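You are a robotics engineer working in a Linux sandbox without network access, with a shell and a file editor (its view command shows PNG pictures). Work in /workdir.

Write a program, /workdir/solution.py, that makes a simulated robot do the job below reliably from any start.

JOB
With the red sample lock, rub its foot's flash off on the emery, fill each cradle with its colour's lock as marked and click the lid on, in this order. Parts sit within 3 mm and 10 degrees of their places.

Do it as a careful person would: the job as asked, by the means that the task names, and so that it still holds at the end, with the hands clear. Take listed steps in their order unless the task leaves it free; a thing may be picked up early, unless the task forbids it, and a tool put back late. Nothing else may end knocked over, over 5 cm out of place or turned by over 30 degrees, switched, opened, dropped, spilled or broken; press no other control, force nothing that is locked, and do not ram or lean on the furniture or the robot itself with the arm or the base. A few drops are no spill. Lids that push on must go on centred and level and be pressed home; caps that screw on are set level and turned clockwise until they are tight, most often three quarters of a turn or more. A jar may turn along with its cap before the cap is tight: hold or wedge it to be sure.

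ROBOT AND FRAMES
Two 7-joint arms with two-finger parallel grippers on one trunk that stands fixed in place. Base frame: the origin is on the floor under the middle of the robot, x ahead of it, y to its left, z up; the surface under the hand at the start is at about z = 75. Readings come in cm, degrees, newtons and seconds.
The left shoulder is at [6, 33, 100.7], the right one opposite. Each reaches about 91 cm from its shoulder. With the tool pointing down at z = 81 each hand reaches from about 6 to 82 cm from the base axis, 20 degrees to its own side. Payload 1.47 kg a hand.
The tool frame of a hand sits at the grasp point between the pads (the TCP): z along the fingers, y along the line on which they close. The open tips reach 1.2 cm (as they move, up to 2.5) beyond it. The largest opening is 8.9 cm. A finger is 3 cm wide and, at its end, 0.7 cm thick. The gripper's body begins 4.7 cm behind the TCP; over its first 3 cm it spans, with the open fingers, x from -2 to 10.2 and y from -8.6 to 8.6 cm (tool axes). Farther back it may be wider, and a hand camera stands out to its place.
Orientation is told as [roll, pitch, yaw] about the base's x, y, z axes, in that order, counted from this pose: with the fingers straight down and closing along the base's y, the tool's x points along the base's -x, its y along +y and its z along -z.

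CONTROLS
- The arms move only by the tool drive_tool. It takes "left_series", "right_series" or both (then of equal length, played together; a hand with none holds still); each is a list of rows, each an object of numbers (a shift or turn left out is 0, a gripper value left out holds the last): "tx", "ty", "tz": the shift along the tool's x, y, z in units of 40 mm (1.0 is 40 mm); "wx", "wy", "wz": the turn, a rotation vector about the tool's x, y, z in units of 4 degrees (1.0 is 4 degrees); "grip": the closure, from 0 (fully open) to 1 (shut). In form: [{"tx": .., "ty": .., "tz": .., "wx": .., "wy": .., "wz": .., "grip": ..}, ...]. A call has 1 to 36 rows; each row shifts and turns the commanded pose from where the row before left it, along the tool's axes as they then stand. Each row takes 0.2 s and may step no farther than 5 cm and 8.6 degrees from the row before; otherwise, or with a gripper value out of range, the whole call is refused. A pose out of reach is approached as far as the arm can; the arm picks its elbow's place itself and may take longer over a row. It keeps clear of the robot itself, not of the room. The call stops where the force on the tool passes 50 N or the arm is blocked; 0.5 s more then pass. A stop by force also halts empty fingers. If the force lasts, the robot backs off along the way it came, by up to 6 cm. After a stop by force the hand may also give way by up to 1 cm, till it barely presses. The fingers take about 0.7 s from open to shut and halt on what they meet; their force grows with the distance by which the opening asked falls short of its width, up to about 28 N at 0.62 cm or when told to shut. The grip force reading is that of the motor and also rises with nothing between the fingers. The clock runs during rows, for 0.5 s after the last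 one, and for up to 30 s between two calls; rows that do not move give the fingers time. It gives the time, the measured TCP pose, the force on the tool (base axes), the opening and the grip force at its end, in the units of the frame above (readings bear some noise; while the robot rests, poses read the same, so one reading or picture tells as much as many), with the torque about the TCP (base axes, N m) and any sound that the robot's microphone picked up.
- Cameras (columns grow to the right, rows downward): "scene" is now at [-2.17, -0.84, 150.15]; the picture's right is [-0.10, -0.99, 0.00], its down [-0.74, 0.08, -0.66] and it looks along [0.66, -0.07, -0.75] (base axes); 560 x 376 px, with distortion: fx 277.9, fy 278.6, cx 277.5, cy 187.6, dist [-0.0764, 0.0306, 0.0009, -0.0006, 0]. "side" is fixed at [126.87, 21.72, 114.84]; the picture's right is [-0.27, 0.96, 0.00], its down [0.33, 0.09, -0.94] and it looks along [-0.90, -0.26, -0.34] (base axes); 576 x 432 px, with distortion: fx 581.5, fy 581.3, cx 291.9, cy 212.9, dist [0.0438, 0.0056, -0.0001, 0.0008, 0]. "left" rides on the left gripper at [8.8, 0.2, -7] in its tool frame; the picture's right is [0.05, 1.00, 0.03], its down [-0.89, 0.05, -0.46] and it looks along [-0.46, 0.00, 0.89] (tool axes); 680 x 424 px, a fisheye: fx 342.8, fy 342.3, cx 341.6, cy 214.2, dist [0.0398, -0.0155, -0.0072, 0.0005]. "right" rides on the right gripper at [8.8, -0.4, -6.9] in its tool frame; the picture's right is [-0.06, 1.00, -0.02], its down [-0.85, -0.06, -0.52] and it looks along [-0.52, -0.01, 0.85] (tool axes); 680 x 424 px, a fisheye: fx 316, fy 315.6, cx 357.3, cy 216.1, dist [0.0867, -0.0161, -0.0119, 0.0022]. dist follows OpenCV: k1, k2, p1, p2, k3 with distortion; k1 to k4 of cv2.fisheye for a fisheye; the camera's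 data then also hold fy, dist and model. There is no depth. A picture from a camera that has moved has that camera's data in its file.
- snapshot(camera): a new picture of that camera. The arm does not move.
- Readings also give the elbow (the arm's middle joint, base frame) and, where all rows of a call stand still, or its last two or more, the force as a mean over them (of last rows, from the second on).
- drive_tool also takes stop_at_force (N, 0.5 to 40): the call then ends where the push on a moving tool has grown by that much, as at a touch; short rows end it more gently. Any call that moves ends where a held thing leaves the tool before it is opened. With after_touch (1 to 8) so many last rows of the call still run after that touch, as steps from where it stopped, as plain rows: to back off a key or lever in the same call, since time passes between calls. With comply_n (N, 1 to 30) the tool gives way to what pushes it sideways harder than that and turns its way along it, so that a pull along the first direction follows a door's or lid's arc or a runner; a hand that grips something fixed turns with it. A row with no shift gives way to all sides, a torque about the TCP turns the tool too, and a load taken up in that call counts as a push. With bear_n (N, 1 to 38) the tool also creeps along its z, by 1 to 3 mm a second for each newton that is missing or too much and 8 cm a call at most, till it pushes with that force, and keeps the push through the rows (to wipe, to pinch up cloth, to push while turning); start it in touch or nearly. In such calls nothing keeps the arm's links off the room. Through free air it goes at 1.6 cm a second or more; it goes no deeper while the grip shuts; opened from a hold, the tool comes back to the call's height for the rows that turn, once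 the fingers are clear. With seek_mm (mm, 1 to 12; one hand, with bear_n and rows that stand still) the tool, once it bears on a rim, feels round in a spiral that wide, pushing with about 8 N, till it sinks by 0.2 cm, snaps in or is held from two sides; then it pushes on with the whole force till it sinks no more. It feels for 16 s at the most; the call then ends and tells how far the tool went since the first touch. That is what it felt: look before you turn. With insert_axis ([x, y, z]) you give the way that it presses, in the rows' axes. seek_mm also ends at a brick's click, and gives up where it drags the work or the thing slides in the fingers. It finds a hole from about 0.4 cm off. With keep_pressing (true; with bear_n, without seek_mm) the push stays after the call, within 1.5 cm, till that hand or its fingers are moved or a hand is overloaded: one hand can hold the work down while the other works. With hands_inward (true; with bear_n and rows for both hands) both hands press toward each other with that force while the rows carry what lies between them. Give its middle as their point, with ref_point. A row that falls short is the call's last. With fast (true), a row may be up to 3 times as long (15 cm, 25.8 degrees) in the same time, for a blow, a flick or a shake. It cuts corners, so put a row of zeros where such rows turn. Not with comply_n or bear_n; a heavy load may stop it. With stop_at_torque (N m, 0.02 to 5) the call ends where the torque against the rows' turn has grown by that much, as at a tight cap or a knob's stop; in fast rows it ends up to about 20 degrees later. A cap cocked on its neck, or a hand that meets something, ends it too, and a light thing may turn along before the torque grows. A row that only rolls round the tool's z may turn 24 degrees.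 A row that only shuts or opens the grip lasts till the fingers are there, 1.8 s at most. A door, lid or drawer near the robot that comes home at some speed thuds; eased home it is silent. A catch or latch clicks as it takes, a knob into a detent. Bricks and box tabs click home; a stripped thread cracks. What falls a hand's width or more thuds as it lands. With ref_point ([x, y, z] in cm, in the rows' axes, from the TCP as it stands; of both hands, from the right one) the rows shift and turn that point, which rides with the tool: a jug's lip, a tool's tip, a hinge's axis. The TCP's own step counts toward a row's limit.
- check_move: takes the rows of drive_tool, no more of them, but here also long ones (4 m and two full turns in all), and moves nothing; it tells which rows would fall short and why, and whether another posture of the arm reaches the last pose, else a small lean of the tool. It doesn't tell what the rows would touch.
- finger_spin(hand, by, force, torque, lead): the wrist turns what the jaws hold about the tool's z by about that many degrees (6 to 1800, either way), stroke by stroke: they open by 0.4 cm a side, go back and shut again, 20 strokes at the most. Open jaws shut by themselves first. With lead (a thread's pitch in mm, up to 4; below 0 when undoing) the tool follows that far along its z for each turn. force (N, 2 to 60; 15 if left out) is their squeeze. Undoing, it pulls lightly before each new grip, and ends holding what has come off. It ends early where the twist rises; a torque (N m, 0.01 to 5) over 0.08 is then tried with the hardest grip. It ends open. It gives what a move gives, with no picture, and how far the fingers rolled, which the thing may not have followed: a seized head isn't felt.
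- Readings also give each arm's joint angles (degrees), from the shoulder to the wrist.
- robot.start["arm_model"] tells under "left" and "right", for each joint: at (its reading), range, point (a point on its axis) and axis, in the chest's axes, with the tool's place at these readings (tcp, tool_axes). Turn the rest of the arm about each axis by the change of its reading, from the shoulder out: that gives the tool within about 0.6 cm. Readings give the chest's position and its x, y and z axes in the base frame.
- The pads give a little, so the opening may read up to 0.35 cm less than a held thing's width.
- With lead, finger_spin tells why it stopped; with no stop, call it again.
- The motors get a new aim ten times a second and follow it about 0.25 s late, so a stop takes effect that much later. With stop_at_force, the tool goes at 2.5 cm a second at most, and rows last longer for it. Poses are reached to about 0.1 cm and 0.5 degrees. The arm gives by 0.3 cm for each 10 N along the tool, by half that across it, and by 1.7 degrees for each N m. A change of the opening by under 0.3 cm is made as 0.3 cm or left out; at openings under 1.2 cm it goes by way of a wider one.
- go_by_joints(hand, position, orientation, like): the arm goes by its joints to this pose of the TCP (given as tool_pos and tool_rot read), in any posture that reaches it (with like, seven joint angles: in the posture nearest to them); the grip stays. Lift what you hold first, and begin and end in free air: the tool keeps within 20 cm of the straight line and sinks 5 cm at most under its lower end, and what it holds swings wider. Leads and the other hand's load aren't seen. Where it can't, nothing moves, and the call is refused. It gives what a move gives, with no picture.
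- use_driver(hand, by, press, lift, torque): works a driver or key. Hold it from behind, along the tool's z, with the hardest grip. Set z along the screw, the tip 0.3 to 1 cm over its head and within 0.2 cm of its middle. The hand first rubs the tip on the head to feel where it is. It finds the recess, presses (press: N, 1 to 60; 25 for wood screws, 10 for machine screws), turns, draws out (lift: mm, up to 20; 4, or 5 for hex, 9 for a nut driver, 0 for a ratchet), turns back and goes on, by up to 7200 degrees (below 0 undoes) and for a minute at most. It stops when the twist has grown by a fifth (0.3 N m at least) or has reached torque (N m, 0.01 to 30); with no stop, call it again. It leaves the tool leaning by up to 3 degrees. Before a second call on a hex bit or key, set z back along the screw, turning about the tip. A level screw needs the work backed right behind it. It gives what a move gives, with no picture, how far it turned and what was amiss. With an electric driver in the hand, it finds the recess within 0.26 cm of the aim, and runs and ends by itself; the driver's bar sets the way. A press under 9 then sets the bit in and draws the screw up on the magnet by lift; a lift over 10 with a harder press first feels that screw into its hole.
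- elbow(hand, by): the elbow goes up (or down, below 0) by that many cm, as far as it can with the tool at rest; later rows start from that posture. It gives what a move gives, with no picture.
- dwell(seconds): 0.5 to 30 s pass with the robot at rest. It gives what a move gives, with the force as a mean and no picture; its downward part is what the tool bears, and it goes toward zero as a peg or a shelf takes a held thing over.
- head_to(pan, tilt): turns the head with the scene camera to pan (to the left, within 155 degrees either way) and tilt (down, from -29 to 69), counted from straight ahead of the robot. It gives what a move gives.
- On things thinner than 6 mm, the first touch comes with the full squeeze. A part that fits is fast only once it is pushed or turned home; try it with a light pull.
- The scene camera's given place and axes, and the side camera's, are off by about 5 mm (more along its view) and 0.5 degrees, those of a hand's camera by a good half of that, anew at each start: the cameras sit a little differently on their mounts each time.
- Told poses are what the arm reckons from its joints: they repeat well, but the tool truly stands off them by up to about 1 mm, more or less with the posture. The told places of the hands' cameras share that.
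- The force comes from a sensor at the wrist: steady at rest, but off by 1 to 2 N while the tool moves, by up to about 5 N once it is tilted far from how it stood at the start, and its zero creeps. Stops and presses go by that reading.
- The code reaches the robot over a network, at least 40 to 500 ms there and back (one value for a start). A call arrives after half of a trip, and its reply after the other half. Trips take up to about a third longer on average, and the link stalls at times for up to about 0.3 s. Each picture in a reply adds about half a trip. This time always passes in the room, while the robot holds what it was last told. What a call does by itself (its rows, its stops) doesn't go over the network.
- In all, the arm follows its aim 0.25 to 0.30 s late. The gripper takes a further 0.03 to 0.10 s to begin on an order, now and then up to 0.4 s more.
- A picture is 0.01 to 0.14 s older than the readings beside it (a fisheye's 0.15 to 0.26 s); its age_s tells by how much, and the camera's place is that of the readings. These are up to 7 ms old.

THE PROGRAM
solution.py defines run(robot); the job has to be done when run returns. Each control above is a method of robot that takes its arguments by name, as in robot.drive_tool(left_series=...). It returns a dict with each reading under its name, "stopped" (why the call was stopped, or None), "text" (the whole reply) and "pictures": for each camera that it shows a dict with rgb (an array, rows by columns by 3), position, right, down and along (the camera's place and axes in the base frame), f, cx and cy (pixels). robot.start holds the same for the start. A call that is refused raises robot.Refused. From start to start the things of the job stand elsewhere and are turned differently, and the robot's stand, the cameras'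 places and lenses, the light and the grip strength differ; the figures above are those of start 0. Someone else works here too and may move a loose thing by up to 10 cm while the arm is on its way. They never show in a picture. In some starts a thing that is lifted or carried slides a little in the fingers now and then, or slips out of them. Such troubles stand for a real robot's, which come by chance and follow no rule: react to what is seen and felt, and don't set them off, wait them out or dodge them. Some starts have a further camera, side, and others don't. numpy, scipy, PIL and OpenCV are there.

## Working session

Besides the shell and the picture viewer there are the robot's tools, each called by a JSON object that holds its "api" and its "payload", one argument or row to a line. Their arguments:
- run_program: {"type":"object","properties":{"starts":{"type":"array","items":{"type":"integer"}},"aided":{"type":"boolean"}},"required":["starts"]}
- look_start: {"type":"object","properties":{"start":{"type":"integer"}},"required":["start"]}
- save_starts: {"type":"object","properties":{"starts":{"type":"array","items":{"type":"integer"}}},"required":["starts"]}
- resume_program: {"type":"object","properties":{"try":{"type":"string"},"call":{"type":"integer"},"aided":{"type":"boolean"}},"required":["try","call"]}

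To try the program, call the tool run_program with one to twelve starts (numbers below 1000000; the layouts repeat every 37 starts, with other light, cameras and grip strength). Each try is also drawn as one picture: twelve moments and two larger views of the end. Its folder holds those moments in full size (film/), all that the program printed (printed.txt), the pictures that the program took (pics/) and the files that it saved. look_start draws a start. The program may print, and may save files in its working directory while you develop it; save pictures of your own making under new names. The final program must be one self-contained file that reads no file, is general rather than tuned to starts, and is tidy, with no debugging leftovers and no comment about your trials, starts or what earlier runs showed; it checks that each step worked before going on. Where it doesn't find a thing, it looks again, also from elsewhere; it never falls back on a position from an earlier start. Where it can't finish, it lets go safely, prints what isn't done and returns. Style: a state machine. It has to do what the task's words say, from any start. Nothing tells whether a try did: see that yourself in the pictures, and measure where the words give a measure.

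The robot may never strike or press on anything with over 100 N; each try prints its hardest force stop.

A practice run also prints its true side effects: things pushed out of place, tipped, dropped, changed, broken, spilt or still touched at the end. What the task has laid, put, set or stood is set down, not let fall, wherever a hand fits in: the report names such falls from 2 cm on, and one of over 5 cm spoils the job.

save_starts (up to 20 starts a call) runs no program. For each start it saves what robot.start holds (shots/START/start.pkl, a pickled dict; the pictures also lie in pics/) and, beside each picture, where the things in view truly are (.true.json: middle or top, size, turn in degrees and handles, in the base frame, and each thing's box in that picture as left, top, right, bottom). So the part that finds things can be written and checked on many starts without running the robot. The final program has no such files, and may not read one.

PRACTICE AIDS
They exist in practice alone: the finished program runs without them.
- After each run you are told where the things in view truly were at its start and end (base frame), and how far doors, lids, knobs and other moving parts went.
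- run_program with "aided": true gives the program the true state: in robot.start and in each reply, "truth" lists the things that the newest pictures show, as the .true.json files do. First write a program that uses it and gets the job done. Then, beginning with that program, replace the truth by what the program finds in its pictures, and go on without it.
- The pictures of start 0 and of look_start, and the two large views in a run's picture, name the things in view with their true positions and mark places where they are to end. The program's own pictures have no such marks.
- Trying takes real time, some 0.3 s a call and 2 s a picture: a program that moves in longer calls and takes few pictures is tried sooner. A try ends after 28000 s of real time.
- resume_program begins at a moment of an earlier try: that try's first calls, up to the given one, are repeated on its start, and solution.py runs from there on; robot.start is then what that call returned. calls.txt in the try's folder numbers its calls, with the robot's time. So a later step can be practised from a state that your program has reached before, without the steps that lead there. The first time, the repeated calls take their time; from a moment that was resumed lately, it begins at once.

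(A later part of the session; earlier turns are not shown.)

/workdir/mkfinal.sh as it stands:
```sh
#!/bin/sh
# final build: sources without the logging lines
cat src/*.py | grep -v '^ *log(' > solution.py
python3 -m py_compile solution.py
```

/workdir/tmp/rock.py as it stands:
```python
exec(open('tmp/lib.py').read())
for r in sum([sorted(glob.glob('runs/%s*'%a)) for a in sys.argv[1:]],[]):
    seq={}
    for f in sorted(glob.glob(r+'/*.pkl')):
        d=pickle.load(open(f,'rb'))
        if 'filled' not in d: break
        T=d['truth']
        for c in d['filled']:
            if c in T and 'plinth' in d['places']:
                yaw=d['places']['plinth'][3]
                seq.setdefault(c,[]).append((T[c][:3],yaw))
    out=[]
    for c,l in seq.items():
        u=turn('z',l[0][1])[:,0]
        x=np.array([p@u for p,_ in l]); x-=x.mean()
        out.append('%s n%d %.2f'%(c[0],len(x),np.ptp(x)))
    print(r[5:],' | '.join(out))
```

```bash
cd /workdir && cat src/b_view.py src/c_fit.py
```

```text
# ---------------------------------------------------------------- pictures

class View:
    """One picture of a hand's fisheye camera."""

    def __init__(self, picture, tool_pos, tool_axes, width):
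        self.rgb = np.asarray(picture['rgb'], np.float32)
        self.origin = np.array(picture['position'], float)
        self.axes = Rotation.from_matrix(
            np.array([picture['right'], picture['down'], picture['along']], float).T).as_matrix()
        self.focal = np.array([picture['f'], picture['fy']])
        self.centre = np.array([picture['cx'], picture['cy']])
        self.lens = np.r_[picture['dist'][3::-1], 1.0]
        self.tool_pos, self.tool_axes, self.width = tool_pos, tool_axes, width
        self.open = self._open_pixels(width)
        self._balance()

    def _open_pixels(self, width):
        """Where the picture shows the room: inside the lens's circle and off the fingers."""
        mask = np.zeros(self.rgb.shape[:2], np.uint8)
        cv2.circle(mask, tuple(self.centre.astype(int).tolist()), int(1.05 * self.focal[0]), 1, -1)
        mask[:3], mask[-3:], mask[:, :3], mask[:, -3:] = 0, 0, 0, 0
        for side in (-1, 1):
            for ys, zs in (((-0.1, 0.9), (0, tip_length(width) + 0.1)), ((-0.1, 1.5), (-3, tip_length(width) - 1.5)),
                           ((-0.3, 3.5), (-6, tip_length(width) - 4.3))):
                corners = box((-1.6, 0, 1.7), side * (width / 2 + np.array(ys)), np.linspace(*zs, 3))
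                pixels = self.project(corners @ self.tool_axes.T + self.tool_pos)
                cv2.fillConvexPoly(mask, cv2.convexHull(pixels.round().astype(np.int32)), 0)
        return cv2.erode(mask, np.ones((9, 9), np.uint8))

    def _balance(self):
        """Scale the colours so that the pale cloth reads about (1, 1, 1) whatever the light."""
        pixels = self.rgb[self.open > 0][::7]
        pale = pixels[pixels.mean(1) >= np.percentile(pixels.mean(1), 35)]
        unclipped = pale[pale.max(1) < 250]
        cast = np.median(unclipped if len(unclipped) > 0.1 * len(pale) else pale, axis=0) + 1
        white = cast / cast.mean() * (np.percentile(pale.mean(1), 60) + 1)
        self.rgb = np.minimum(self.rgb / white, 255 / white.max()).astype(np.float32)

    def corrected(self, error):
        """This view with the camera shifted and turned along its own axes."""
        view = copy.copy(self)
        view.origin = self.origin + self.axes @ error[:3]
        view.axes = self.axes @ Rotation.from_rotvec(np.radians(error[3:])).as_matrix()
        return view

    def from_tool(self):
        """This view in the tool's frame, the fingers included."""
        view = copy.copy(self)
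        view.origin, view.axes = (self.origin - self.tool_pos) @ self.tool_axes, self.tool_axes.T @ self.axes
        view.open = np.pad(np.ones_like(self.open)[4:-4, 4:-4], 4)
        return view

    def project(self, points):
        local = (np.asarray(points, float) - self.origin) @ self.axes
        radius = np.hypot(local[..., 0], local[..., 1]) + 1e-12
        angle = np.minimum(np.arctan2(radius, local[..., 2]), 1.4)
        scale = angle * np.polyval(self.lens, angle * angle) / radius
        return local[..., :2] * scale[..., None] * self.focal + self.centre

    def shows(self, pixels):
        return ndimage.map_coordinates(self.open, [pixels[..., 1], pixels[..., 0]], order=0) > 0

    def sample(self, points):
        """The colours at a grid of points in the room, and which of them are in view."""
        pixels = self.project(points).astype(np.float32)
        return cv2.remap(self.rgb, pixels, None, cv2.INTER_LINEAR), self.shows(pixels)


class Plan:
    """A view laid out on a level plane, as if seen from above: rows along y, columns along x."""

    def __init__(self, view, z, cells):
        height = view.origin[2] - z
        middle = view.origin[:2] + view.axes[:2, 2] * height * 0.7
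        self.cell = 3.2 * height / cells
        self.corner, self.z = middle - self.cell * cells / 2, z
        steps = np.arange(cells) * self.cell
        self.xs, self.ys = np.meshgrid(self.corner[0] + steps, self.corner[1] + steps)
        self.rgb, self.seen = view.sample(np.dstack([self.xs, self.ys, np.full_like(self.xs, z)]))

    def point(self, column, row):
        return np.r_[self.corner + self.cell * np.array([column, row]), self.z]


def colour_patches(view, z):
    """The vivid patches about as big as a lock or a cradle, as (hue, place, length, width)."""
    plan = Plan(view, z, 720)
    hue, saturation, value = cv2.split(cv2.cvtColor(cv2.GaussianBlur(plan.rgb, (0, 0), 1), cv2.COLOR_RGB2HSV))
    vivid = (saturation > np.where(np.abs(hue - 200) < 110, 0.28, 0.38)) & (saturation * value > 0.1) & plan.seen
    seam = np.zeros_like(vivid)
    for axis in (0, 1):
        seam |= (np.abs(wrap(np.roll(hue, 2, axis) - np.roll(hue, -2, axis))) > 16) \
            & np.roll(vivid, 2, axis) & np.roll(vivid, -2, axis)
    labels, _ = ndimage.label(ndimage.binary_opening(ndimage.binary_fill_holes(vivid & ~seam)))
    patches = []
    for label, window in enumerate(ndimage.find_objects(labels), 1):
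        inside = labels[window] == label
        if 0.7 < inside.sum() * plan.cell ** 2 < 10:
            cells = np.argwhere(inside)[:, ::-1] + [window[1].start, window[0].start]
            spread, axes = np.linalg.eigh(np.cov(cells.T))
            width, length = np.sqrt(12 * np.abs(spread)) * plan.cell
            place = np.r_[plan.point(*cells.mean(0)), heading(axes[:, 1])]
            mean = plan.rgb[window][inside].mean(0)[None, None]
            patches.append((float(cv2.cvtColor(mean, cv2.COLOR_RGB2HSV)[0, 0, 0]), place, length, width))
    return patches


def lettering(view, place):
    """How much fine print there is along the plinth's -y side."""
    xs, ys = np.meshgrid(np.arange(-5, 5, 0.05), np.arange(-1.9, -1.3, 0.05))
    rgb, seen = view.sample(to_world(place, np.dstack([xs, ys, np.full_like(xs, DECK)])))
    line = rgb.max(2).mean(0)
    fine = ndimage.gaussian_filter1d(line, 1) - ndimage.gaussian_filter1d(line, 4)
    return np.median(np.abs(fine) * seen.all(0) * (np.ptp(rgb, axis=2).max(0) < 0.25))


def spot_plinth(view, table):
    """Both ways to read the row of cradles, as (the plinth's place, the colours along its +x)."""
    cradles = [(hue, place[:2]) for hue, place, length, width in colour_patches(view, table + 1.5)
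               if 2.4 < length < 5 and 1.0 < width < 3]
    readings = []
    for (_, first), (_, last) in itertools.permutations(cradles, 2):
        hues = [hue for spot in np.linspace(first, last, 5) for hue, middle in cradles
                if np.linalg.norm(middle - spot) < 0.7]
        if len(hues) == 5 and abs(np.linalg.norm(last - first) / (4 * CRADLE_PITCH) - 1) < 0.15:
            _, matches = linear_sum_assignment(wrap(np.subtract.outer(hues, list(HUES.values()))) ** 2)
            place = np.r_[(first + last) / 2, table, heading(last - first)]
            place[:3] = to_world(place, [0, -CRADLE_Y, 0])
            readings.append((place, [list(HUES)[match] for match in matches]))
    return readings


def spot_locks(view, table):
    """The hues and rough places (either way round) of what looks like a coloured lock lying free."""
    ring = 2.2 * turn('z', np.arange(0, 360, 15)[:, None])[:, :, 0]
    locks = []
    for hue, place, length, width in colour_patches(view, table + LOCK_RADIUS):
        around, seen = view.sample((place[:3] + ring)[None])
        free = (seen & (around.min(2) > 0.35) & (np.ptp(around, axis=2) < 0.25)).mean() > 0.5
        steep = np.linalg.norm((place[:3] - view.origin)[:2]) < 1.3 * (view.origin[2] - table)
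        if 1.6 < length < 3.3 and 0.7 < width < 1.7 and free and steep:
            locks.append((hue, place - [0, 0, LOCK_RADIUS, 0]))
    return locks


def spot_block(view, table, name, plinth):
    """The place of the lid or the emery, a dark block with four straight edges not far from the
    plinth, and how sure that is."""
    length, width, height = SIZES[name]
    plan = Plan(view, table, int(13 * (view.origin[2] - table)))
    size, cell = len(plan.rgb), plan.cell
    shade = np.log(np.clip(cv2.GaussianBlur(plan.rgb, (0, 0), 0.8), 0.15, 1.2))
    level, cool = shade.mean(2), shade[..., 1:].mean(2) - shade[..., 0]
    grey = (np.ptp(shade, axis=2) < 0.55) & (level > -1.6)
    if name == 'lid':
        filling = np.clip((cool - np.median(cool[plan.seen & grey & (level > -0.3)])) / 0.05, 0, 1)
        darkness = 2 * cool - level
    else:
        filling = np.clip((-level - 0.1) / 0.15, 0, 1) * (shade[..., 2] - shade[..., 0] < 0.02)
        darkness = -level
    near = np.clip(((50 if name == 'lid' else 42) - np.hypot(plan.xs - plinth[0], plan.ys - plinth[1])) / 12, 0, 1)
    layers = np.dstack([darkness, filling * grey, plan.seen, near]).astype(np.float32)
    eye = (view.origin[:2] - plan.corner) / cell
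    grow = (view.origin[2] - table) / (view.origin[2] - table - height)
    best, place = 0, None
    halves = np.array([length, width]) / 2 / cell
    for yaw in range(0, 180, 4):
        spin = turn('z', yaw)[:2, :2]
        start = size / 2 - spin @ [size / 2, size / 2]
        foot, top = (cv2.warpAffine(layers, np.c_[spin * scale, eye + (start - eye) * scale], (size, size),
                                    flags=cv2.INTER_LINEAR | cv2.WARP_INVERSE_MAP) for scale in (1, grow))
        sides = []
        for axis in (0, 1):
            strip = (1, int(1.8 * halves[1])) if axis == 0 else (int(1.8 * halves[0]), 1)
            ahead = np.indices((size, size))[1 - axis] - ((eye - start) @ spin)[axis]
            for sign in (-1, 1):
                edges = []
                for layer in (foot, top):
                    step = np.roll(layer[..., 0], sign, 1 - axis) - np.roll(layer[..., 0], -sign, 1 - axis)
                    edge = cv2.blur(np.where(layer[..., 2] > 0.99, np.clip(step / 0.15, 0, 1), 0.3), strip)
                    edges.append(np.roll(edge, -sign * round(halves[axis]), 1 - axis))
                sides.append(np.where((sign * ahead < -halves[axis]) & (name == 'lid'), *edges))
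        inside = cv2.blur(np.where(top[..., 2] > 0.99, top[..., 1], 0.3), tuple((1.7 * halves).astype(int).tolist()))
        scores = inside * (np.min(sides, axis=0) + np.mean(sides, axis=0)) / 2 * foot[..., 3]
        _, score, _, peak = cv2.minMaxLoc(0.8 * scores + 0.2 * cv2.GaussianBlur(scores, (0, 0), 1.5))
        if score > best:
            best, place = score, np.r_[plan.point(*(start + spin @ peak)), yaw]
    return place, best


def necking(view, place):
    """How much slimmer a lock is ahead of its middle than behind: positive if its button is ahead."""
    xs, ys = np.meshgrid([-0.75, -0.65, -0.55, 0.55, 0.65, 0.75], np.arange(-0.8, 0.81, 0.02))
    rgb, _ = view.sample(to_world(place, np.dstack([xs, ys, np.full_like(xs, LOCK_RADIUS)])))
    saturation = np.ptp(rgb, axis=2) / (rgb.max(2) + 0.02)
    ground, body = np.median(saturation[np.abs(ys) > 0.7]), np.median(saturation[np.abs(ys) < 0.3])
    widths = np.clip(2 * (saturation - ground) / max(body - ground, 0.05) - 0.5, 0, 1)
    widths = np.where(np.abs(ys) < 0.25, 1, widths).sum(0) * 0.02
    return widths[:3].mean() - widths[3:].mean()


def held_shift(view, colour, offset, axes):
    """How far ahead of its place in this grasp a lock sits, by where its colour ends."""
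    view, shifts, edges = view.from_tool(), np.arange(-1, 1.01, 0.02), 0
    eye = axes @ view.origin + offset
    for end, radius in (LOCK_DRUMS[0][::2], LOCK_DRUMS[2][1:]):
        xs, ys = np.meshgrid(end + shifts, (-0.2, 0, 0.2))
        zs = LOCK_RADIUS - np.sign((eye[0] - xs) * end) * (radius - 0.03 - ys ** 2)
        rgb = view.sample((np.dstack([xs, ys, zs]) - offset) @ axes)[0].mean(0)
        tint = np.clip(rgb @ MIXES[colour] / (rgb.max(1) + 0.08), 0, 0.45)
        edges += np.maximum(-np.sign(end) * ndimage.gaussian_filter1d(tint, 6, order=1, mode='nearest'), 0)
    shift = shifts[edges.argmax()]
    return shift - np.clip(0.4 * shift, -0.1, 0.1)  # a small reading is partly noise


def find_neck(view, place):
    """How plainly a lock's neck shows near this place in a cradle, and how far ahead of it the lock
    lies. The pockets beside the neck are darker than the barrel, the button's head and the neck."""
    xs, ys = np.meshgrid(np.arange(-0.6, 1.85, 0.03), np.arange(-0.69, 0.7, 0.03))
    rgb, seen = view.sample(to_world(place, np.dstack([xs, ys, np.full_like(xs, LOCK_RADIUS)])))
    shade = np.log(rgb.max(2) + 0.1) * seen.all()
    finds = []
    for ahead, aside in itertools.product(np.linspace(-0.7, 0.7, 29), (-0.12, -0.06, 0, 0.06, 0.12)):
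        x, y = xs - ahead, ys - aside
        barrel, neck, head = (np.abs(x - middle) < half for middle, half in ((0.3, 0.12), (0.69, 0.16), (1.04, 0.07)))
        sides = [np.abs(y - side) < 0.08 for side in (-0.44, 0.44)]
        depths = [min(shade[zone].mean() for zone in (barrel & side, head & side, neck & (np.abs(y) < 0.2)))
                  - shade[neck & side].mean() for side in sides]
        finds.append((np.mean(depths), ahead))
    return max(finds)


def slot_offset(view, place):
    """How far to the side of a cradle's middle the dull slot in its lock's back is, seen from above."""
    xs, ys = np.meshgrid(np.arange(-1.05, -0.1, 0.03), np.arange(-0.66, 0.67, 0.02))
    points = np.dstack([xs + find_neck(view, place)[1], ys, np.full_like(xs, 2 * LOCK_RADIUS - 0.05)])
    chroma = np.ptp(view.sample(to_world(place, points))[0], axis=2)
    foot, back = (ndimage.gaussian_filter1d(chroma[:, part].mean(1), 1.5) for part in (xs[0] < -0.9, xs[0] > -0.75))
    depths = np.min([back[:-20], back[20:], foot[10:-10]], axis=0) - back[10:-10]
    return ys[10 + depths.argmax(), 0]


def flash_left(view, place):
    """How far the flash's pale nub and ring stand out on the red lock's foot, seen from behind.
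    Both are narrow, unlike a lamp's sheen."""
    foot = LOCK_DRUMS[0][0]
    arc = turn('x', np.arange(-60, 61, 6)[:, None])[:, :, 2]
    over_rim = np.arange(-0.3, 0.26, 0.025)
    rim = arc[:, None] * (LOCK_RADIUS + np.minimum(over_rim, 0))[:, None]
    rim[..., 0] = foot + np.maximum(over_rim, 0)
    ys, zs = np.meshgrid(np.arange(-0.3, 0.31, 0.025), np.arange(-0.2, 0.21, 0.025))
    ridges = []
    for points, weight in ((rim, 0.6), (np.dstack([np.full_like(ys, foot), ys, zs]), 1.0)):
        rgb, _ = view.sample(to_world(place, points + UP * LOCK_RADIUS))
        pale = ndimage.gaussian_filter(rgb[..., 1], (1.5, 1.2)) / np.median(rgb[:, -1, 0])
        ridge = pale[:, 6:-6] - np.maximum(pale[:, :-12], pale[:, 12:])
        ridges.append(weight * np.percentile(ridge.max(1), 75))
    return max(ridges)


# ---------------------------------------------------------------- fitting shapes to outlines
# A shape is a list of convex parts: (corners, colour mix). A part with no mix only hides others.

def solve(misses, values, tolerance):
    """Gauss-Newton steps that give little weight to misses beyond the tolerance."""
    for _ in range(5):
        now = misses(values)
        slopes = np.transpose([misses(values + step) - now for step in np.eye(len(values)) * 1e-4]) * 1e4
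        weights = 1 / np.hypot(1, now / tolerance)
        values = values - np.linalg.lstsq(slopes * weights[:, None], now * weights, rcond=None)[0]
    return values


def lock_shape(mix, place=np.zeros(4)):
    circle = turn('x', np.arange(0, 360, 18)[:, None])[:, :, 1]
    return [(to_world(place, np.vstack([circle * radius + [x, 0, LOCK_RADIUS] for x in ends])), mix)
            for *ends, radius in LOCK_DRUMS]


def seat(index):
    """The place of a lock in this cradle, in the plinth's frame."""
    return np.array([(index - 2) * CRADLE_PITCH, CRADLE_Y, SEAT, -90])


def plinth_shape(order, filled):
    shape = []
    for index, colour in enumerate(order):
        for ys, zs in (((-1.55, 1.55), (DECK, 1.72)), ((-1.55, -1.35), (1.72, CRADLE_TOP)),
                       ((1.35, 1.55), (1.72, CRADLE_TOP))):
            shape.append((box((-0.725, 0.725), ys, zs) + seat(index)[:3] * [1, 1, 0], MIXES[colour]))
        if colour in filled:
            shape += lock_shape(None, seat(index))
    return shape


def lid_shape():
    return [(box((-0.5, 0.5), (-0.5, 0.5), (0, 1)) * SIZES['lid'], (-2.5, 0.3, 1.5))]


def emery_shape():
    return [(box((-5.85, 5.85), (-3.35, 3.35), (1.3, SIZES['emery'][2])), DARK)]


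def finger_shape(width):
    """Each finger's pad, plate and rib, and the knuckle that hides their roots."""
    parts = ((1.43, (0, 0.19), (-3.5, -0.17), DARK), (1.6, (0.19, 0.69), (-3.5, -0.26), DARK),
             (0.7, (0.69, 1.43), (-3.5, -1.055), DARK), (1.6, (-0.15, 1.45), (-6, -3.2), None))
    return [(box((-half, half), side * (width / 2 + np.array(ys)), tip_length(width) + np.array(zs)), mix)
            for side in (-1, 1) for half, ys, zs, mix in parts]


def outline(view, shape, place):
    """Points on the shape's outline (in its own frame), their outward normals in the picture, their mixes."""
    eye = to_local(place, view.origin)
    facing = Rotation.align_vectors([-eye], [UP])[0].as_matrix()

    def flat(points):
        local = (points - eye) @ facing
        return local[:, :2] / local[:, 2:] * view.focal[0]

    hulls = [ConvexHull(flat(corners)) for corners, _ in shape]
    found = []
    for (corners, mix), hull in zip(shape, hulls):
        if mix is None:
            continue
        ring = np.r_[hull.vertices, hull.vertices[0]]
        run = np.r_[0, np.cumsum(np.linalg.norm(np.diff(hull.points[ring], axis=0), axis=1))]
        marks = np.arange(1, run[-1] - 0.1, 2.0)
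        points, ahead = (np.transpose([np.interp(marks + step, run, column) for column in corners[ring].T])
                         for step in (0, 0.01))
        just_outside = flat(points) + (flat(ahead) - flat(points))[:, ::-1] * [150, -150]
        free = np.ones(len(points), bool)
        for other in hulls:
            free &= (just_outside @ other.equations[:, :2].T + other.equations[:, 2]).max(1) > 0
        along = view.project(to_world(place, ahead)) - view.project(to_world(place, points))
        normals = along[:, ::-1] * [1, -1] / np.linalg.norm(along, axis=1, keepdims=True)
        found.append(np.c_[points, normals, np.tile(mix, (len(points), 1))][free])
    return np.split(np.vstack(found), [3, 5], axis=1)


class Edges:
    """The edges that a picture has within `reach` pixels of a shape's outline."""

    def __init__(self, view, shape, place, reach):
        points, normals, mixes = outline(view, shape, place)
        pixels = view.project(to_world(place, points))
        steps = np.arange(-reach - 1, reach + 1.1, 0.5)
        across = (pixels[:, None] + normals[:, None] * steps[:, None]).astype(np.float32)
        profiles = (cv2.remap(view.rgb, across, None, cv2.INTER_LINEAR) * mixes[:, None]).sum(2)
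        falls = -2 * ndimage.gaussian_filter1d(profiles, 1.4, axis=1, order=1, mode='nearest')
        peaks = falls[:, 2:-2].argmax(1) + 2
        before, top, after = (falls[np.arange(len(peaks)), peaks + step] for step in (-1, 0, 1))
        offsets = steps[peaks] + np.clip((before - after) / (before - 2 * top + after - 1e-9), -1, 1) / 4
        shown = view.shows(pixels)
        good = shown & (top > 0.03) & (top >= before) & (top >= after)
        self.points, self.normals = points[good], normals[good]
        self.pixels = (pixels + normals * offsets[:, None])[good]
        self.expected = (normals.T * np.where(shown, 1, 0.15)) @ normals

    def misses(self, view, place):
        return ((view.project(to_world(place, self.points)) - self.pixels) * self.normals).sum(1)

    def support(self, view, place):
        """The share of the outline that the edges bear out, in the direction where it is least."""
        if len(self.points) < 15:
            return 0.0
        misses = self.misses(view, place)
        close = np.exp(-(misses - np.clip(np.median(misses), -1, 1)) ** 2)
        return linalg.eigvalsh((self.normals.T * close) @ self.normals, self.expected)[0]


def fit_shape(view, shape, place, reaches=(8, 5, 3, 2), free_height=False):
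    """Refine a place; also gives the picture's support for it."""
    free = np.diag([1.0, 1.0, float(free_height), 10.0])
    for reach in reaches:
        edges = Edges(view, shape, place, reach)
        # The fifth unknown is how far blur draws all edges inward.
        step = solve(lambda step: np.r_[edges.misses(view, place + free @ step[:4]) - step[4], step],
                     np.zeros(5), reach / 3)
        place = place + free @ step[:4]
    return place, edges.support(view, place)


def fit_lock(view, colour, rough):
    """A lock's place, the right way round, and the support for it."""
    shape = lock_shape(MIXES[colour])
    place, _ = fit_shape(view, shape, rough, (8, 5))
    return fit_shape(view, shape, place + [0, 0, 0, 180 * (necking(view, place) < 0)])


def fit_camera(views):
    """How a camera sits off its told place, from the fingers in its pictures; and the support."""
    error, origin = np.zeros(6), np.zeros(4)
    views = [view.from_tool() for view in views]
    for reach in (22, 16, 10, 6, 4, 2):
        edges = [Edges(view.corrected(error), finger_shape(view.width), origin, reach) for view in views]
        error = solve(lambda error: np.concatenate(
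            [found.misses(view.corrected(error), origin) for view, found in zip(views, edges)]
            + [np.repeat(error * [0.2, 0.2, 0.2, 1, 1, 1], 100)]), error, reach / 3)
    return error, min(found.support(view.corrected(error), origin) for view, found in zip(views, edges))
```

```bash
cd /workdir && cat dev/dbg.py dev/resume.py dev/lidlog.py dev/rock.py; cat tmp/sum3.py; cat tmp/ed.py; cat tmp/lib.py; ls runs | tail -30; python3 tmp/sum3.py 044
```

```text
# ---- debugging
import pickle
_S = {'n': 0, 'job': None, 'T': {}, 'f': open('log.txt', 'w')}
def _fmt(a):
    if isinstance(a, (float, np.floating)): return '%.2f' % a
    if isinstance(a, (np.ndarray, list, tuple)): return '[' + ' '.join(_fmt(x) for x in a) + ']'
    return str(a)
def log(*a):
    print('#%d' % (_S['n'] - 1), *[_fmt(x) for x in a], file=_S['f'], flush=True)
def _look(self):
    d = self.robot.snapshot(camera=self.side); j = _S['job']
    import inspect
    who = [f.function for f in inspect.stack(0)[1:6] if f.function not in ('look_at', 'run', '_run')][:2]
    pickle.dump(dict(pic=d['pictures'][self.side], pos=self.position, axes=self.axes, width=self.width, err=self.camera_error,
                     truth=parse(d.get('truth') or []), side=self.side, held=j.held, places=dict(j.places), table=j.table,
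                     filled=list(j.filled)), open('%03d_%s.pkl' % (_S['n'], '-'.join(who)), 'wb'))
    _S['n'] += 1
    for k, t in parse(d.get('truth') or []).items():
        if k == 'table': continue
        if j.held and j.held[0] == k: _S['T'].pop(k, None); continue
        o = _S['T'].get(k)
        if o is not None and np.linalg.norm(o[:3] - t[:3]) > 0.25: log('MOVED', k, o, t)
        _S['T'][k] = t
    self.last_view = self._view(d['pictures'][self.side])
    return self.last_view
Arm.look = _look
_drive0 = Arm.drive
def _drive(self, rows, **o):
    r = _drive0(self, rows, **o)
    if r.get('heard') or (r['stopped'] and o.get('stop_at_force', 9) > 3): log('CALL', r.get('heard'), '|', r['stopped'], self.position, self.width)
    return r
Arm.drive = _drive
def run(robot):
    _S['job'] = Job(robot)
    _S['job'].run()
_follow0 = Arm.follow
def _follow(self, poses, step=3.5):
    q0 = np.degrees(self.joints)
    try: _follow0(self, poses, step)
    except Setback:
        log('SHORT', q0, '->', np.degrees(self.joints), 'want', np.degrees(self.chain.inverse(poses[-1][0][None], poses[-1][1][None])[0][0]), self.position - poses[-1][0], angle_between(self.axes, poses[-1][1]), [p[0] for p in poses[::4]]); raise
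Arm.follow = _follow

# ---- resume helper: rebuild the job's knowledge from a try's looks
import glob
def restore(robot, folder):
    looks = [pickle.load(open(f, 'rb')) for f in sorted(glob.glob('/workdir/runs/%s/*.pkl' % folder))]
    d = looks[-1]
    base = pickle.load(open(sorted(glob.glob('/workdir/shots/*/start.pkl'))[0], 'rb'))
    class R:
        start = dict(robot.start); Refused = robot.Refused
        def __getattr__(self, k): return getattr(robot, k)
    R.start['pictures'] = {c: robot.snapshot(camera=c)['pictures'][c] for c in ('left', 'right', 'scene')}
    R.start.setdefault('arm_model', base['arm_model'])
    job = _S['job'] = Job(R())
    job.places, job.table, job.filled, job.arm = dict(d['places']), d['table'], list(d['filled']), job.arms[d['side']]
    for l in looks:
        if np.abs(l['err']).max() > 0: job.arms[l['side']].camera_error, job.arms[l['side']].calibrated = l['err'], True
    line = [l for l in open('/workdir/runs/%s/log.txt' % folder) if ' letters ' in l][-1]
    job.order = line.split('[')[1].strip(']\n').split()
    full = max(looks, key=lambda l: len(l['places']))['places']
    job.worktop = np.vstack([footprint(n, p) for n, p in full.items()])
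    job.clean_looks = 2
    return job
def rock(job, tag, n=8):
    L = []
    for k in range(n):
        r = job.robot.dwell(seconds=0.5 + 0.1 * (k % 3))
        L.append([t['centre'][:2] + [t['foot_top_z'][1] - t['foot_top_z'][0]] for t in r.get('truth') or [] if t['name'] in ('sample lock', 'case lid')])
    L = np.array(L)
    log('ROCK', tag, np.linalg.norm(np.ptp(L[..., :2], axis=0), axis=1)[:5], 'roll', L[..., 2].max(0)[:5], L[-1, -1, :2])
def slot(view, place):
    th=np.arange(-75,76,1.5); xs=np.arange(-0.75,-0.1,0.04)
    eye=to_local(place,view.origin); va=np.degrees(np.arctan2(eye[1],eye[2]-.525))
    X,T=np.meshgrid(xs,np.radians(th))
    rgb,_=view.sample(to_world(place,np.dstack([X,.51*np.sin(T),.525+.51*np.cos(T)])))
    p=np.log(np.ptp(rgb,axis=2).mean(1)+.02); p=ndimage.gaussian_filter1d(p,3)
    r=np.minimum(p[:-26],p[26:])-p[13:-13]; r[np.abs(th[13:-13]-va)>50]=-9
    return th[13:-13][r.argmax()], r.max(), va
def aside(view, place):
    xs, ys = np.meshgrid(np.arange(-0.6, 1.85, 0.03), np.arange(-0.8, 0.81, 0.02))
    rgb, seen = view.sample(to_world(place, np.dstack([xs, ys, np.full_like(xs, LOCK_RADIUS)])))
    shade = np.log(rgb.max(2) + 0.1); _,ahead=find_neck(view,place); x=xs-ahead
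    g=ndimage.gaussian_filter1d(shade,1.5,axis=0,order=1); best=[]
    for a in np.arange(-.2,.201,.02):
        y=ys-a; s=0
        for zone,r in ((np.abs(x-.69)<.14,.39),(np.abs(x+.3)<.6,.525)):
            s+=g[zone&(np.abs(y+r)<.015)].mean()-g[zone&(np.abs(y-r)<.015)].mean()
        best.append((s,a))
    return max(best)[1],ahead
IDX = dict(red=0, green=1, yellow=2, purple=3, orange=4)
def state(job, c, n=1):
    out = []
    for k in range(n):
        t = [t for t in job.robot.dwell(seconds=0.5 + 0.1 * k)['truth'] if t['name'] == 'sample lock'][IDX[c]]
        out.append((to_local(job.cradle(c), t['centre'])[1], t['foot_top_z'][1] - t['foot_top_z'][0]))
    return '%+.2f h%.1f%s' % (*out[-1], ' ROCK' if np.ptp(out, axis=0)[0] > .02 else '')
def seen(job, c):
    v = job.look_at(footprint(c, job.cradle(c)), 12)
    job.refit(v, 'plinth')
    pl = job.cradle(c); a, ah = aside(v, pl); pl[:3] = to_world(pl, [ah, a, 0])
    return '%s roll %.0f aside %+.2f' % (state(job, c, 3), slot(v, pl)[0], a)

# ---- truth after each call of the lid stage
_drive1 = Arm.drive
def _drive2(self, rows, **o):
    r = _drive1(self, rows, **o); j = _S['job']
    if not j.unsteady and len(j.filled) == 5 and self.position[2] < j.table + 8.5:
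        L = [t for t in r.get('truth') or [] if t['name'] == 'sample lock']
        if len(L) == 5:
            P = j.places['plinth']; mid = to_local(P, np.mean([t['centre'] for t in L], axis=0))[:2]
            lid = [to_local(P, t['centre']) for t in r['truth'] if t['name'] == 'case lid']
            h = ''.join('%.0f' % (10 * (t['foot_top_z'][1] - t['foot_top_z'][0]) - 10) for t in L).replace('-', '')
            if lid and abs(lid[0][0]) + abs(lid[0][1]) < 2 and lid[0][2] < 2.5:
                log('L', [k[:4] + str(v) for k, v in o.items() if k != 'insert_axis'], 'h' + h, 'locks', mid, 'lid', lid[0], 'F', self.force.round().astype(int).tolist(), r.get('heard') or '')
    return r
Arm.drive = _drive2

# ---- rocking logger, rub skipped (needs resume.py, lidlog.py)
class _Count:
    def __init__(self, robot): self._r, self.n = robot, 0
    def __getattr__(self, k):
        v = getattr(self._r, k)
        if k in ('start', 'Refused'): return v
        def f(**a):
            self.n += 1
            return v(**a)
        return f
_steady0, _cover0, _finish0 = Job.steady, Job.cover, Job.finish
def safe_rock(job, tag):
    try: rock(job, '%s@%d' % (tag, job.robot.n), 5)
    except Exception as e: log('ROCK', tag, 'failed', e)
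def steady(self):
    safe_rock(self, 'filled')
    return _steady0(self)
def cover(self):
    safe_rock(self, 'steady')
    return _cover0(self)
def finish(self):
    _finish0(self)
    safe_rock(self, 'end')
def rub(self): return self.review
Job.steady, Job.cover, Job.finish, Job.rub = steady, cover, finish, rub
def run(robot):
    _S['job'] = Job(_Count(robot))
    _S['job'].run()
import sys,glob,re
for r in sum([sorted(glob.glob('/workdir/runs/%s*'%a),key=lambda r:int(r.split('start')[1])) for a in sys.argv[1:]],[]):
    out=[];h0=None
    for l in open(r+'/log.txt'):
        w=l.split()
        if w[1]=='ROCK' and 'failed' not in l:
            a,b=[[float(x) for x in s.split()] for s in re.findall(r'\[([^\]]*)\]',l)[:2]]
            h0=''.join('%.0f'%abs(10*x-10) for x in b)
            out.append('%s h%s%s'%(w[2],h0,' ROCKS' if max(a)>0 else ''))
        elif w[1]=='slot' and abs(float(w[3]))>=.14: out.append(w[2][0]+w[3])
        elif w[1] in('SETBACK','lid'): out.append(' '.join(w[1:])[:70])
        elif w[1]=='L':
            h=re.search(r' h(\d+)',l).group(1)
            if 'seek' in l or 'snap' in l or any(abs(int(x)-int(y))>1 for x,y in zip(h,h0)): out.append(l.split(' L ')[1].split(' lid')[0].replace('locks ','')+(' snap' if 'snap' in l else '')); h0=h
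    print(r.split('start')[-1],'; '.join(out)[:700])
def sub(f,a,b):
    s=open(f).read(); assert s.count(a)==1,(f,a,s.count(a)); open(f,'w').write(s.replace(a,b))
def between(f,a,b,new):
    s=open(f).read(); i=s.index(a); j=s.index(b,i) if b else len(s); open(f,'w').write(s[:i]+new+s[j:])
A,B,C,D,E_,F=['/workdir/src/'+n+'.py' for n in ('a_geo','b_view','c_fit','d_arm','e_bench','f_job')]
import sys,glob,pickle,time; sys.path[:0]=['/workdir/dev','/workdir/tmp']
for f in sorted(glob.glob('/workdir/src/*.py')): exec(compile(open(f).read(),f,'exec'))
from truth import *
from mont import *
np.set_printoptions(suppress=True,linewidth=170,precision=2)
def loadv(f):
    d=pickle.load(open(f,'rb')); return View(d['pic'],d['pos'],d['axes'],d['width']).corrected(d.get('err',np.zeros(6))),d
def tablez(T):
    for k in T:
        if k in HUES: return T[k][2]-.53
    return T.get('table',75)
def u8(x): return np.clip(x*200,0,255).astype(np.uint8)
def log(*a): pass
037_start48
038_start48
038_start60
038_start74
038_start75
038_start76
038_start77
038_start78
038_start79
038_start80
038_start81
038_start85
038_start97
039_start60
040_start60
041_start60
042_start60
043_start60
044_start48
044_start60
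044_start74
044_start75
044_start76
044_start77
044_start78
044_start79
044_start80
044_start81
044_start85
044_start97
48 filled@233 h01004; o0.28; steady@284 h01100; lid 0.44; [bear4 seek3] h22242 [0.16 1.13]; [bear24 comp2] h22242 [0.08 1.20] snap; end@335 h22242
60 filled@239 h22222 ROCKS; y0.14; steady@291 h01000; lid 0.49; [bear4 seek3] h44414 [-0.09 1.22]; [bear24 comp2] h44405 [-0.10 1.26] snap; end@342 h44404
74 filled@314 h13111 ROCKS; g-0.26; g-0.28; steady@372 h10111; lid 0.67; [bear4 seek3] h43444 [-0.15 1.10]; [bear24 comp2] h44444 [-0.23 1.14] snap; end@420 h43444
75 filled@235 h12400; y0.22; steady@290 h01200; lid 0.03; [bear24 comp2] h11311 [0.06 0.94] snap; end@332 h00200
76 filled@293 h13301; y-0.24; g0.26; steady@351 h10111; lid 0.42; [bear4 seek3] h00440 [0.12 1.00]; [bear24 comp2] h11441 [0.04 1.02] snap; end@392 h11441
77 filled@240 h11121; steady@283 h11111; lid 0.39; [bear4 seek3] h12112 [-0.10 1.23]; [bear16 comp2] h13113 [-0.09 1.25] snap; end@325 h12112
78 filled@192 h14311 ROCKS; g0.38; g0.46; steady@251 h15111; lid 0.06; [bear24 comp2] h15111 [0.01 1.00] snap; end@293 h15111
79 filled@212 h50100; r0.14; steady@262 h41000; lid 0.11; [bear16 comp2] h41111 [-0.00 0.97] snap; end@302 h40000
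80 filled@225 h11131; steady@269 h11111; lid 0.06; [bear16 comp2] h11111 [-0.03 1.00] snap; end@308 h11111
81 filled@199 h01213 ROCKS; steady@242 h01200; SETBACK cover the left hand fell short: stopped in row 14 (left hand):; steady@280 h01200; lid 0.46; [bear4 seek3] h50422 [0.08 0.68]; [bear24 comp2] h51412 [0.05 0.71] snap; end@323 h50422
85 filled@251 h01011; steady@294 h01000; lid 0.11; [bear16 comp2] h11110 [-0.04 0.97] snap; end@347 h11110
97 filled@254 h20111; y0.16; steady@307 h01100; lid 0.54; [bear4 seek3] h12116 [0.25 1.06]; [bear24 comp2] h12115 [0.22 1.09] snap; end@356 h12016
```

```bash
cd /workdir && ./mkfinal.sh && for s in 48 60 74 76 77 81 97 75 78; do echo "== $s"; awk '/ROCK steady/{f=1} f' runs/044_start$s/log.txt | grep -v MOVED | grep -E "inhand| lid |seek| L |route|second" | head -14 | cut -c1-170; done; cat tmp/truth.py
```

```text
== 48
#42 block lid [55.34 -10.84 74.00 148.00] 0.93
#42 fit lid [55.48 -10.84 74.00 150.10] 0.86
#42 route lid right 60 None
#45 second lid [-0.00 0.06 0.00 -0.03] 0.79
#46 inhand [0.00 0.01 -0.10] -0.13 0.54
#46 L [stop2.5] h01000 locks [-0.01 1.02] lid [0.07 0.05 2.21] F [0 0 0] 
#46 lid 0.44
#46 L [bear4 seek3] h22242 locks [0.16 1.13] lid [0.13 0.33 1.91] F [1 1 3] 
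#46 seek [0.10 0.27 0.14]
#46 L [] h22242 locks [0.16 1.13] lid [0.18 0.24 1.91] F [0 -1 0] 
#46 L [] h22242 locks [0.16 1.13] lid [0.18 0.24 1.91] F [0 0 0] 
#46 L [] h22242 locks [0.16 1.13] lid [0.18 0.24 1.91] F [0 0 0] 
#46 L [] h22242 locks [0.16 1.13] lid [0.18 0.24 1.91] F [-1 0 0] 
#46 L [stop2.5] h22242 locks [0.16 1.13] lid [0.13 0.33 1.91] F [0 0 1] 
== 60
#46 block lid [61.14 -14.51 74.47 112.00] 0.95
#46 fit lid [61.26 -14.58 74.47 112.02] 0.92
#46 route lid right 15 None
#49 second lid [-0.13 -0.05 0.00 -0.15] 0.54
#50 inhand [0.02 0.01 0.00] -0.06 0.44
#50 L [stop2.5] h00000 locks [0.08 0.88] lid [0.13 0.01 1.91] F [0 -1 0] 
#50 lid 0.49
#50 L [bear4 seek3] h44414 locks [-0.09 1.22] lid [-0.07 0.26 1.51] F [0 1 2] 
#50 seek [-0.07 0.26 0.09]
#50 L [] h44404 locks [-0.07 1.23] lid [-0.07 0.26 1.51] F [0 -1 0] 
#50 L [] h44404 locks [-0.07 1.23] lid [-0.07 0.26 1.51] F [0 -1 0] 
#50 L [] h44404 locks [-0.07 1.23] lid [-0.07 0.26 1.51] F [0 -1 0] 
#50 L [] h44404 locks [-0.07 1.23] lid [-0.07 0.26 1.51] F [1 -1 0] 
#50 L [stop2.5] h44404 locks [-0.07 1.23] lid [-0.07 0.26 1.51] F [0 -1 1] 
== 74
#51 block lid [53.16 -15.75 74.99 92.00] 0.92
#51 fit lid [53.31 -15.94 74.99 91.64] 0.82
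#51 route lid right 60 None
#54 second lid [0.03 -0.22 0.00 -0.13] 0.51
#55 inhand [0.01 0.06 -0.40] 0.31 0.40
#55 L [stop2.5] h11111 locks [0.06 0.98] lid [-0.01 0.07 2.23] F [0 0 0] 
#55 lid 0.67
#55 L [bear4 seek3] h43444 locks [-0.15 1.10] lid [-0.21 0.18 1.83] F [0 0 4] 
#55 seek [-0.06 0.16 0.24]
#55 L [] h43444 locks [-0.15 1.10] lid [-0.21 0.18 1.73] F [0 0 0] 
#55 L [] h43444 locks [-0.15 1.10] lid [-0.21 0.18 1.73] F [0 0 0] 
#55 L [] h43444 locks [-0.15 1.10] lid [-0.21 0.18 1.73] F [0 0 0] 
#55 L [] h43444 locks [-0.15 1.10] lid [-0.21 0.18 1.73] F [0 0 0] 
#55 L [stop2.5] h43444 locks [-0.15 1.10] lid [-0.21 0.18 1.73] F [0 0 1] 
== 76
#50 block lid [59.04 -22.03 75.87 104.00] 0.89
#50 fit lid [59.04 -22.09 75.87 104.19] 0.78
#50 route lid left 15 None
#51 second lid [-0.03 0.02 0.00 0.04] 0.75
#52 inhand [0.02 0.03 0.00] -0.94 0.74
#52 L [stop2.5] h11111 locks [0.03 0.99] lid [0.07 -0.01 2.10] F [1 0 0] 
#52 lid 0.42
#52 L [bear4 seek3] h00440 locks [0.12 1.00] lid [-0.03 0.02 1.70] F [-1 -1 3] 
#52 seek [0.04 -0.05 0.02]
#52 L [] h00440 locks [0.12 1.00] lid [-0.03 0.02 1.70] F [0 0 0] 
#52 L [] h00440 locks [0.12 1.00] lid [-0.03 0.02 1.70] F [1 0 0] 
#52 L [] h00440 locks [0.12 1.00] lid [-0.03 0.02 1.70] F [1 0 0] 
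#52 L [] h00440 locks [0.12 1.00] lid [-0.03 0.02 1.70] F [1 0 0] 
#52 L [stop2.5] h00440 locks [0.12 1.00] lid [-0.03 0.02 1.70] F [0 0 0] 
== 77
#43 block lid [44.01 -14.96 74.92 164.00] 0.89
#43 fit lid [44.21 -15.05 74.92 164.22] 0.82
#43 route lid left 40 None
#44 second lid [-0.03 0.07 0.00 -0.07] 0.84
#45 inhand [0.01 -0.01 0.00] 0.10 0.69
#45 L [stop2.5] h11111 locks [0.06 0.97] lid [0.07 0.01 2.03] F [0 1 0] 
#45 lid 0.39
#45 L [bear4 seek3] h12112 locks [-0.10 1.23] lid [0.06 0.33 1.73] F [1 3 4] 
#45 seek [-0.03 0.33 0.06]
#45 L [] h12112 locks [-0.10 1.23] lid [0.06 0.33 1.73] F [0 0 1] 
#45 L [] h12112 locks [-0.10 1.23] lid [0.06 0.33 1.73] F [0 0 1] 
#45 L [] h12112 locks [-0.10 1.23] lid [0.06 0.33 1.73] F [0 0 1] 
#45 L [] h12112 locks [-0.10 1.23] lid [0.06 0.33 1.73] F [0 0 1] 
#45 L [stop2.5] h12112 locks [-0.10 1.23] lid [0.06 0.33 1.73] F [0 0 1] 
== 81
#42 block lid [44.29 10.81 75.41 116.00] 0.94
#42 fit lid [44.45 10.81 75.41 117.02] 0.80
#42 route lid left 0 None
#43 second lid [-0.02 0.03 0.00 -0.17] 0.86
#49 block lid [49.37 27.13 75.41 0.00] 0.94
#49 fit lid [49.41 27.12 75.41 2.09] 0.91
#49 route lid left 40 None
#50 second lid [-0.04 0.09 0.00 -0.09] 0.86
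#51 inhand [0.04 -0.01 0.00] -0.53 0.63
#51 L [stop2.5] h00200 locks [-0.00 0.91] lid [-0.03 -0.06 2.16] F [0 1 0] 
#51 lid 0.46
#51 L [bear4 seek3] h50422 locks [0.08 0.68] lid [0.11 -0.20 1.76] F [1 -1 4] 
#51 seek [0.09 -0.26 0.09]
#51 L [] h50422 locks [0.09 0.66] lid [0.11 -0.20 1.76] F [0 0 0] 
== 97
#50 block lid [54.77 -15.06 74.26 108.00] 0.93
#50 fit lid [54.96 -14.96 74.26 108.82] 0.86
#50 route lid right 15 None
#53 second lid [0.20 0.04 0.00 0.37] 0.77
#54 inhand [0.03 -0.00 0.00] 0.25 0.61
#54 L [stop2.5] h00100 locks [-0.09 0.98] lid [0.03 0.05 2.22] F [2 1 1] 
#54 lid 0.54
#54 L [bear4 seek3] h12116 locks [0.25 1.06] lid [0.35 0.06 1.82] F [2 2 3] 
#54 seek [0.35 0.09 0.24]
#54 L [] h12016 locks [0.25 1.06] lid [0.35 0.06 1.82] F [1 0 0] 
#54 L [] h12016 locks [0.25 1.06] lid [0.35 0.06 1.82] F [1 0 0] 
#54 L [] h12016 locks [0.25 1.06] lid [0.35 0.06 1.82] F [1 0 0] 
#54 L [] h12016 locks [0.25 1.06] lid [0.35 0.06 1.82] F [2 0 0] 
#54 L [stop2.5] h12016 locks [0.25 1.06] lid [0.35 0.06 1.82] F [2 0 1] 
== 75
#56 block lid [38.55 13.95 74.27 124.00] 0.95
#56 fit lid [38.50 13.99 74.27 123.09] 0.94
#56 route lid left 0 None
#57 second lid [-0.10 -0.05 0.00 -0.06] 0.88
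#58 inhand [0.03 0.03 -0.10] 0.20 0.70
#58 L [stop2.5] h00200 locks [0.04 0.84] lid [0.00 -0.04 1.67] F [0 0 1] 
#58 lid 0.03
#58 L [] h00200 locks [0.04 0.84] lid [0.00 -0.04 1.67] F [0 0 0] 
#58 L [] h00200 locks [0.04 0.84] lid [0.00 -0.04 1.67] F [0 0 0] 
#58 L [] h00200 locks [0.04 0.84] lid [0.00 -0.04 1.67] F [0 0 0] 
#58 L [] h00200 locks [0.04 0.84] lid [0.00 -0.04 1.67] F [0 0 0] 
#58 L [stop2.5] h00200 locks [0.05 0.86] lid [0.00 -0.04 1.67] F [0 0 1] 
#58 L [bear10 comp2] h11211 locks [0.05 0.86] lid [0.00 -0.04 1.67] F [-2 0 10] 
#58 L [bear16 comp2] h11211 locks [0.05 0.86] lid [0.02 0.05 1.67] F [-1 0 15] 
== 78
#40 block lid [52.65 9.33 75.83 104.00] 0.93
#40 fit lid [52.64 9.39 75.83 101.95] 0.63
#40 route lid left 0 None
#41 second lid [0.06 -0.02 0.00 0.10] 0.91
#42 inhand [0.09 0.10 0.00] 0.44 0.72
#42 L [stop2.5] h15111 locks [-0.01 0.99] lid [0.03 -0.01 1.72] F [-1 0 1] 
#42 lid 0.06
#42 L [] h15111 locks [-0.01 0.99] lid [0.03 -0.01 1.72] F [0 -1 0] 
#42 L [] h15111 locks [-0.01 0.99] lid [0.03 -0.01 1.72] F [-1 -1 0] 
#42 L [] h15111 locks [-0.01 0.99] lid [0.03 -0.01 1.72] F [0 0 0] 
#42 L [] h15111 locks [-0.01 0.99] lid [0.03 -0.01 1.72] F [0 -1 0] 
#42 L [stop2.5] h15111 locks [-0.01 0.99] lid [0.03 -0.01 1.72] F [0 -1 0] 
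#42 L [bear10 comp2] h15111 locks [0.01 1.00] lid [0.10 0.06 1.72] F [-2 0 11] 
#42 L [bear16 comp2] h15111 locks [0.01 1.00] lid [0.10 0.06 1.72] F [-1 -1 16] 
import json,glob,pickle,math
import numpy as np
def parse(things):
    T={}
    L=[t for t in things if t['name']=='sample lock']
    for t in things:
        n=t['name']
        if n.endswith('lock button') and n.split()[0] in('red','green','yellow','purple','orange') and L:
            l=min(L,key=lambda l:np.linalg.norm(np.array(l['centre'])-t['centre']))
            if np.linalg.norm(np.array(l['centre'])-t['centre'])<1.6: T[n.split()[0]]=np.r_[l['centre'],l['yaw']+90,l['tilt']]
        for a,b in (('case lid','lid'),('emery pad','emery'),('sample plinth','plinth'),('mug','mug'),('water bottle','bottle'),('bowl','bowl')):
            if n==a: T[b]=np.r_[t['centre'],t['yaw'],t['tilt']]
        if n in('case lid',): T['table']=t['foot_top_z'][0]
    return T
def truth(s):
    th=[]
    for f in glob.glob(f'/workdir/shots/{s}/pics/*.true.json'): th+=json.load(open(f))['things']
    return parse(th)
```

```bash
cd /workdir && for s in 48 60 74 76 77 81 97; do echo "$s: $(grep -n snapshot runs/044_start$s/calls.txt | tail -1 | cut -c1-100)"; done; tail -5 runs/044_start60/calls.txt | cut -c1-200; ls runs/044_start60 | head -80 | tr '\n' ' '
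```

```text
48: 313:313 496.0 s snapshot
60: 322:322 592.9 s snapshot
74: 403:403 773.2 s snapshot
76: 372:372 623.9 s snapshot
77: 305:305 546.2 s snapshot
81: 302:302 521.3 s snapshot
97: 335:335 523.8 s snapshot
343 655.4 s dwell
344 656.7 s dwell
345 658.2 s dwell
346 659.4 s dwell
347 660.7 s dwell
000_calibrate-survey.pkl 001_calibrate-survey.pkl 002_wide_looks-locate.pkl 003_locate-read_plinth.pkl 004_wide_looks-find_locks.pkl 005_wide_looks-locate.pkl 006_wide_looks-locate.pkl 007_wide_looks-locate.pkl 008_wide_looks-locate.pkl 009_wide_looks-locate.pkl 010_locate-survey.pkl 011_locate-review.pkl 012_locate-take.pkl 013_take-fill.pkl 014_fill-<module>.pkl 015_fill-<module>.pkl 016_locate-review.pkl 017_locate-take.pkl 018_take-fill.pkl 019_fill-<module>.pkl 020_fill-<module>.pkl 021_locate-review.pkl 022_locate-take.pkl 023_take-fill.pkl 024_fill-<module>.pkl 025_fill-<module>.pkl 026_locate-review.pkl 027_locate-take.pkl 028_take-fill.pkl 029_fill-<module>.pkl 030_fill-<module>.pkl 031_locate-review.pkl 032_locate-take.pkl 033_take-fill.pkl 034_locate-take.pkl 035_take-fill.pkl 036_fill-<module>.pkl 037_fill-<module>.pkl 038_locate-review.pkl 039_steady-steady.pkl 040_steady-steady.pkl 041_steady-steady.pkl 042_steady-steady.pkl 043_steady-steady.pkl 044_steady-steady.pkl 045_locate-review.pkl 046_locate-take.pkl 047_calibrate-take.pkl 048_calibrate-take.pkl 049_take-cover.pkl 050_cover-cover.pkl calls.txt film film.png log.txt pics printed.txt solution.py 
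```

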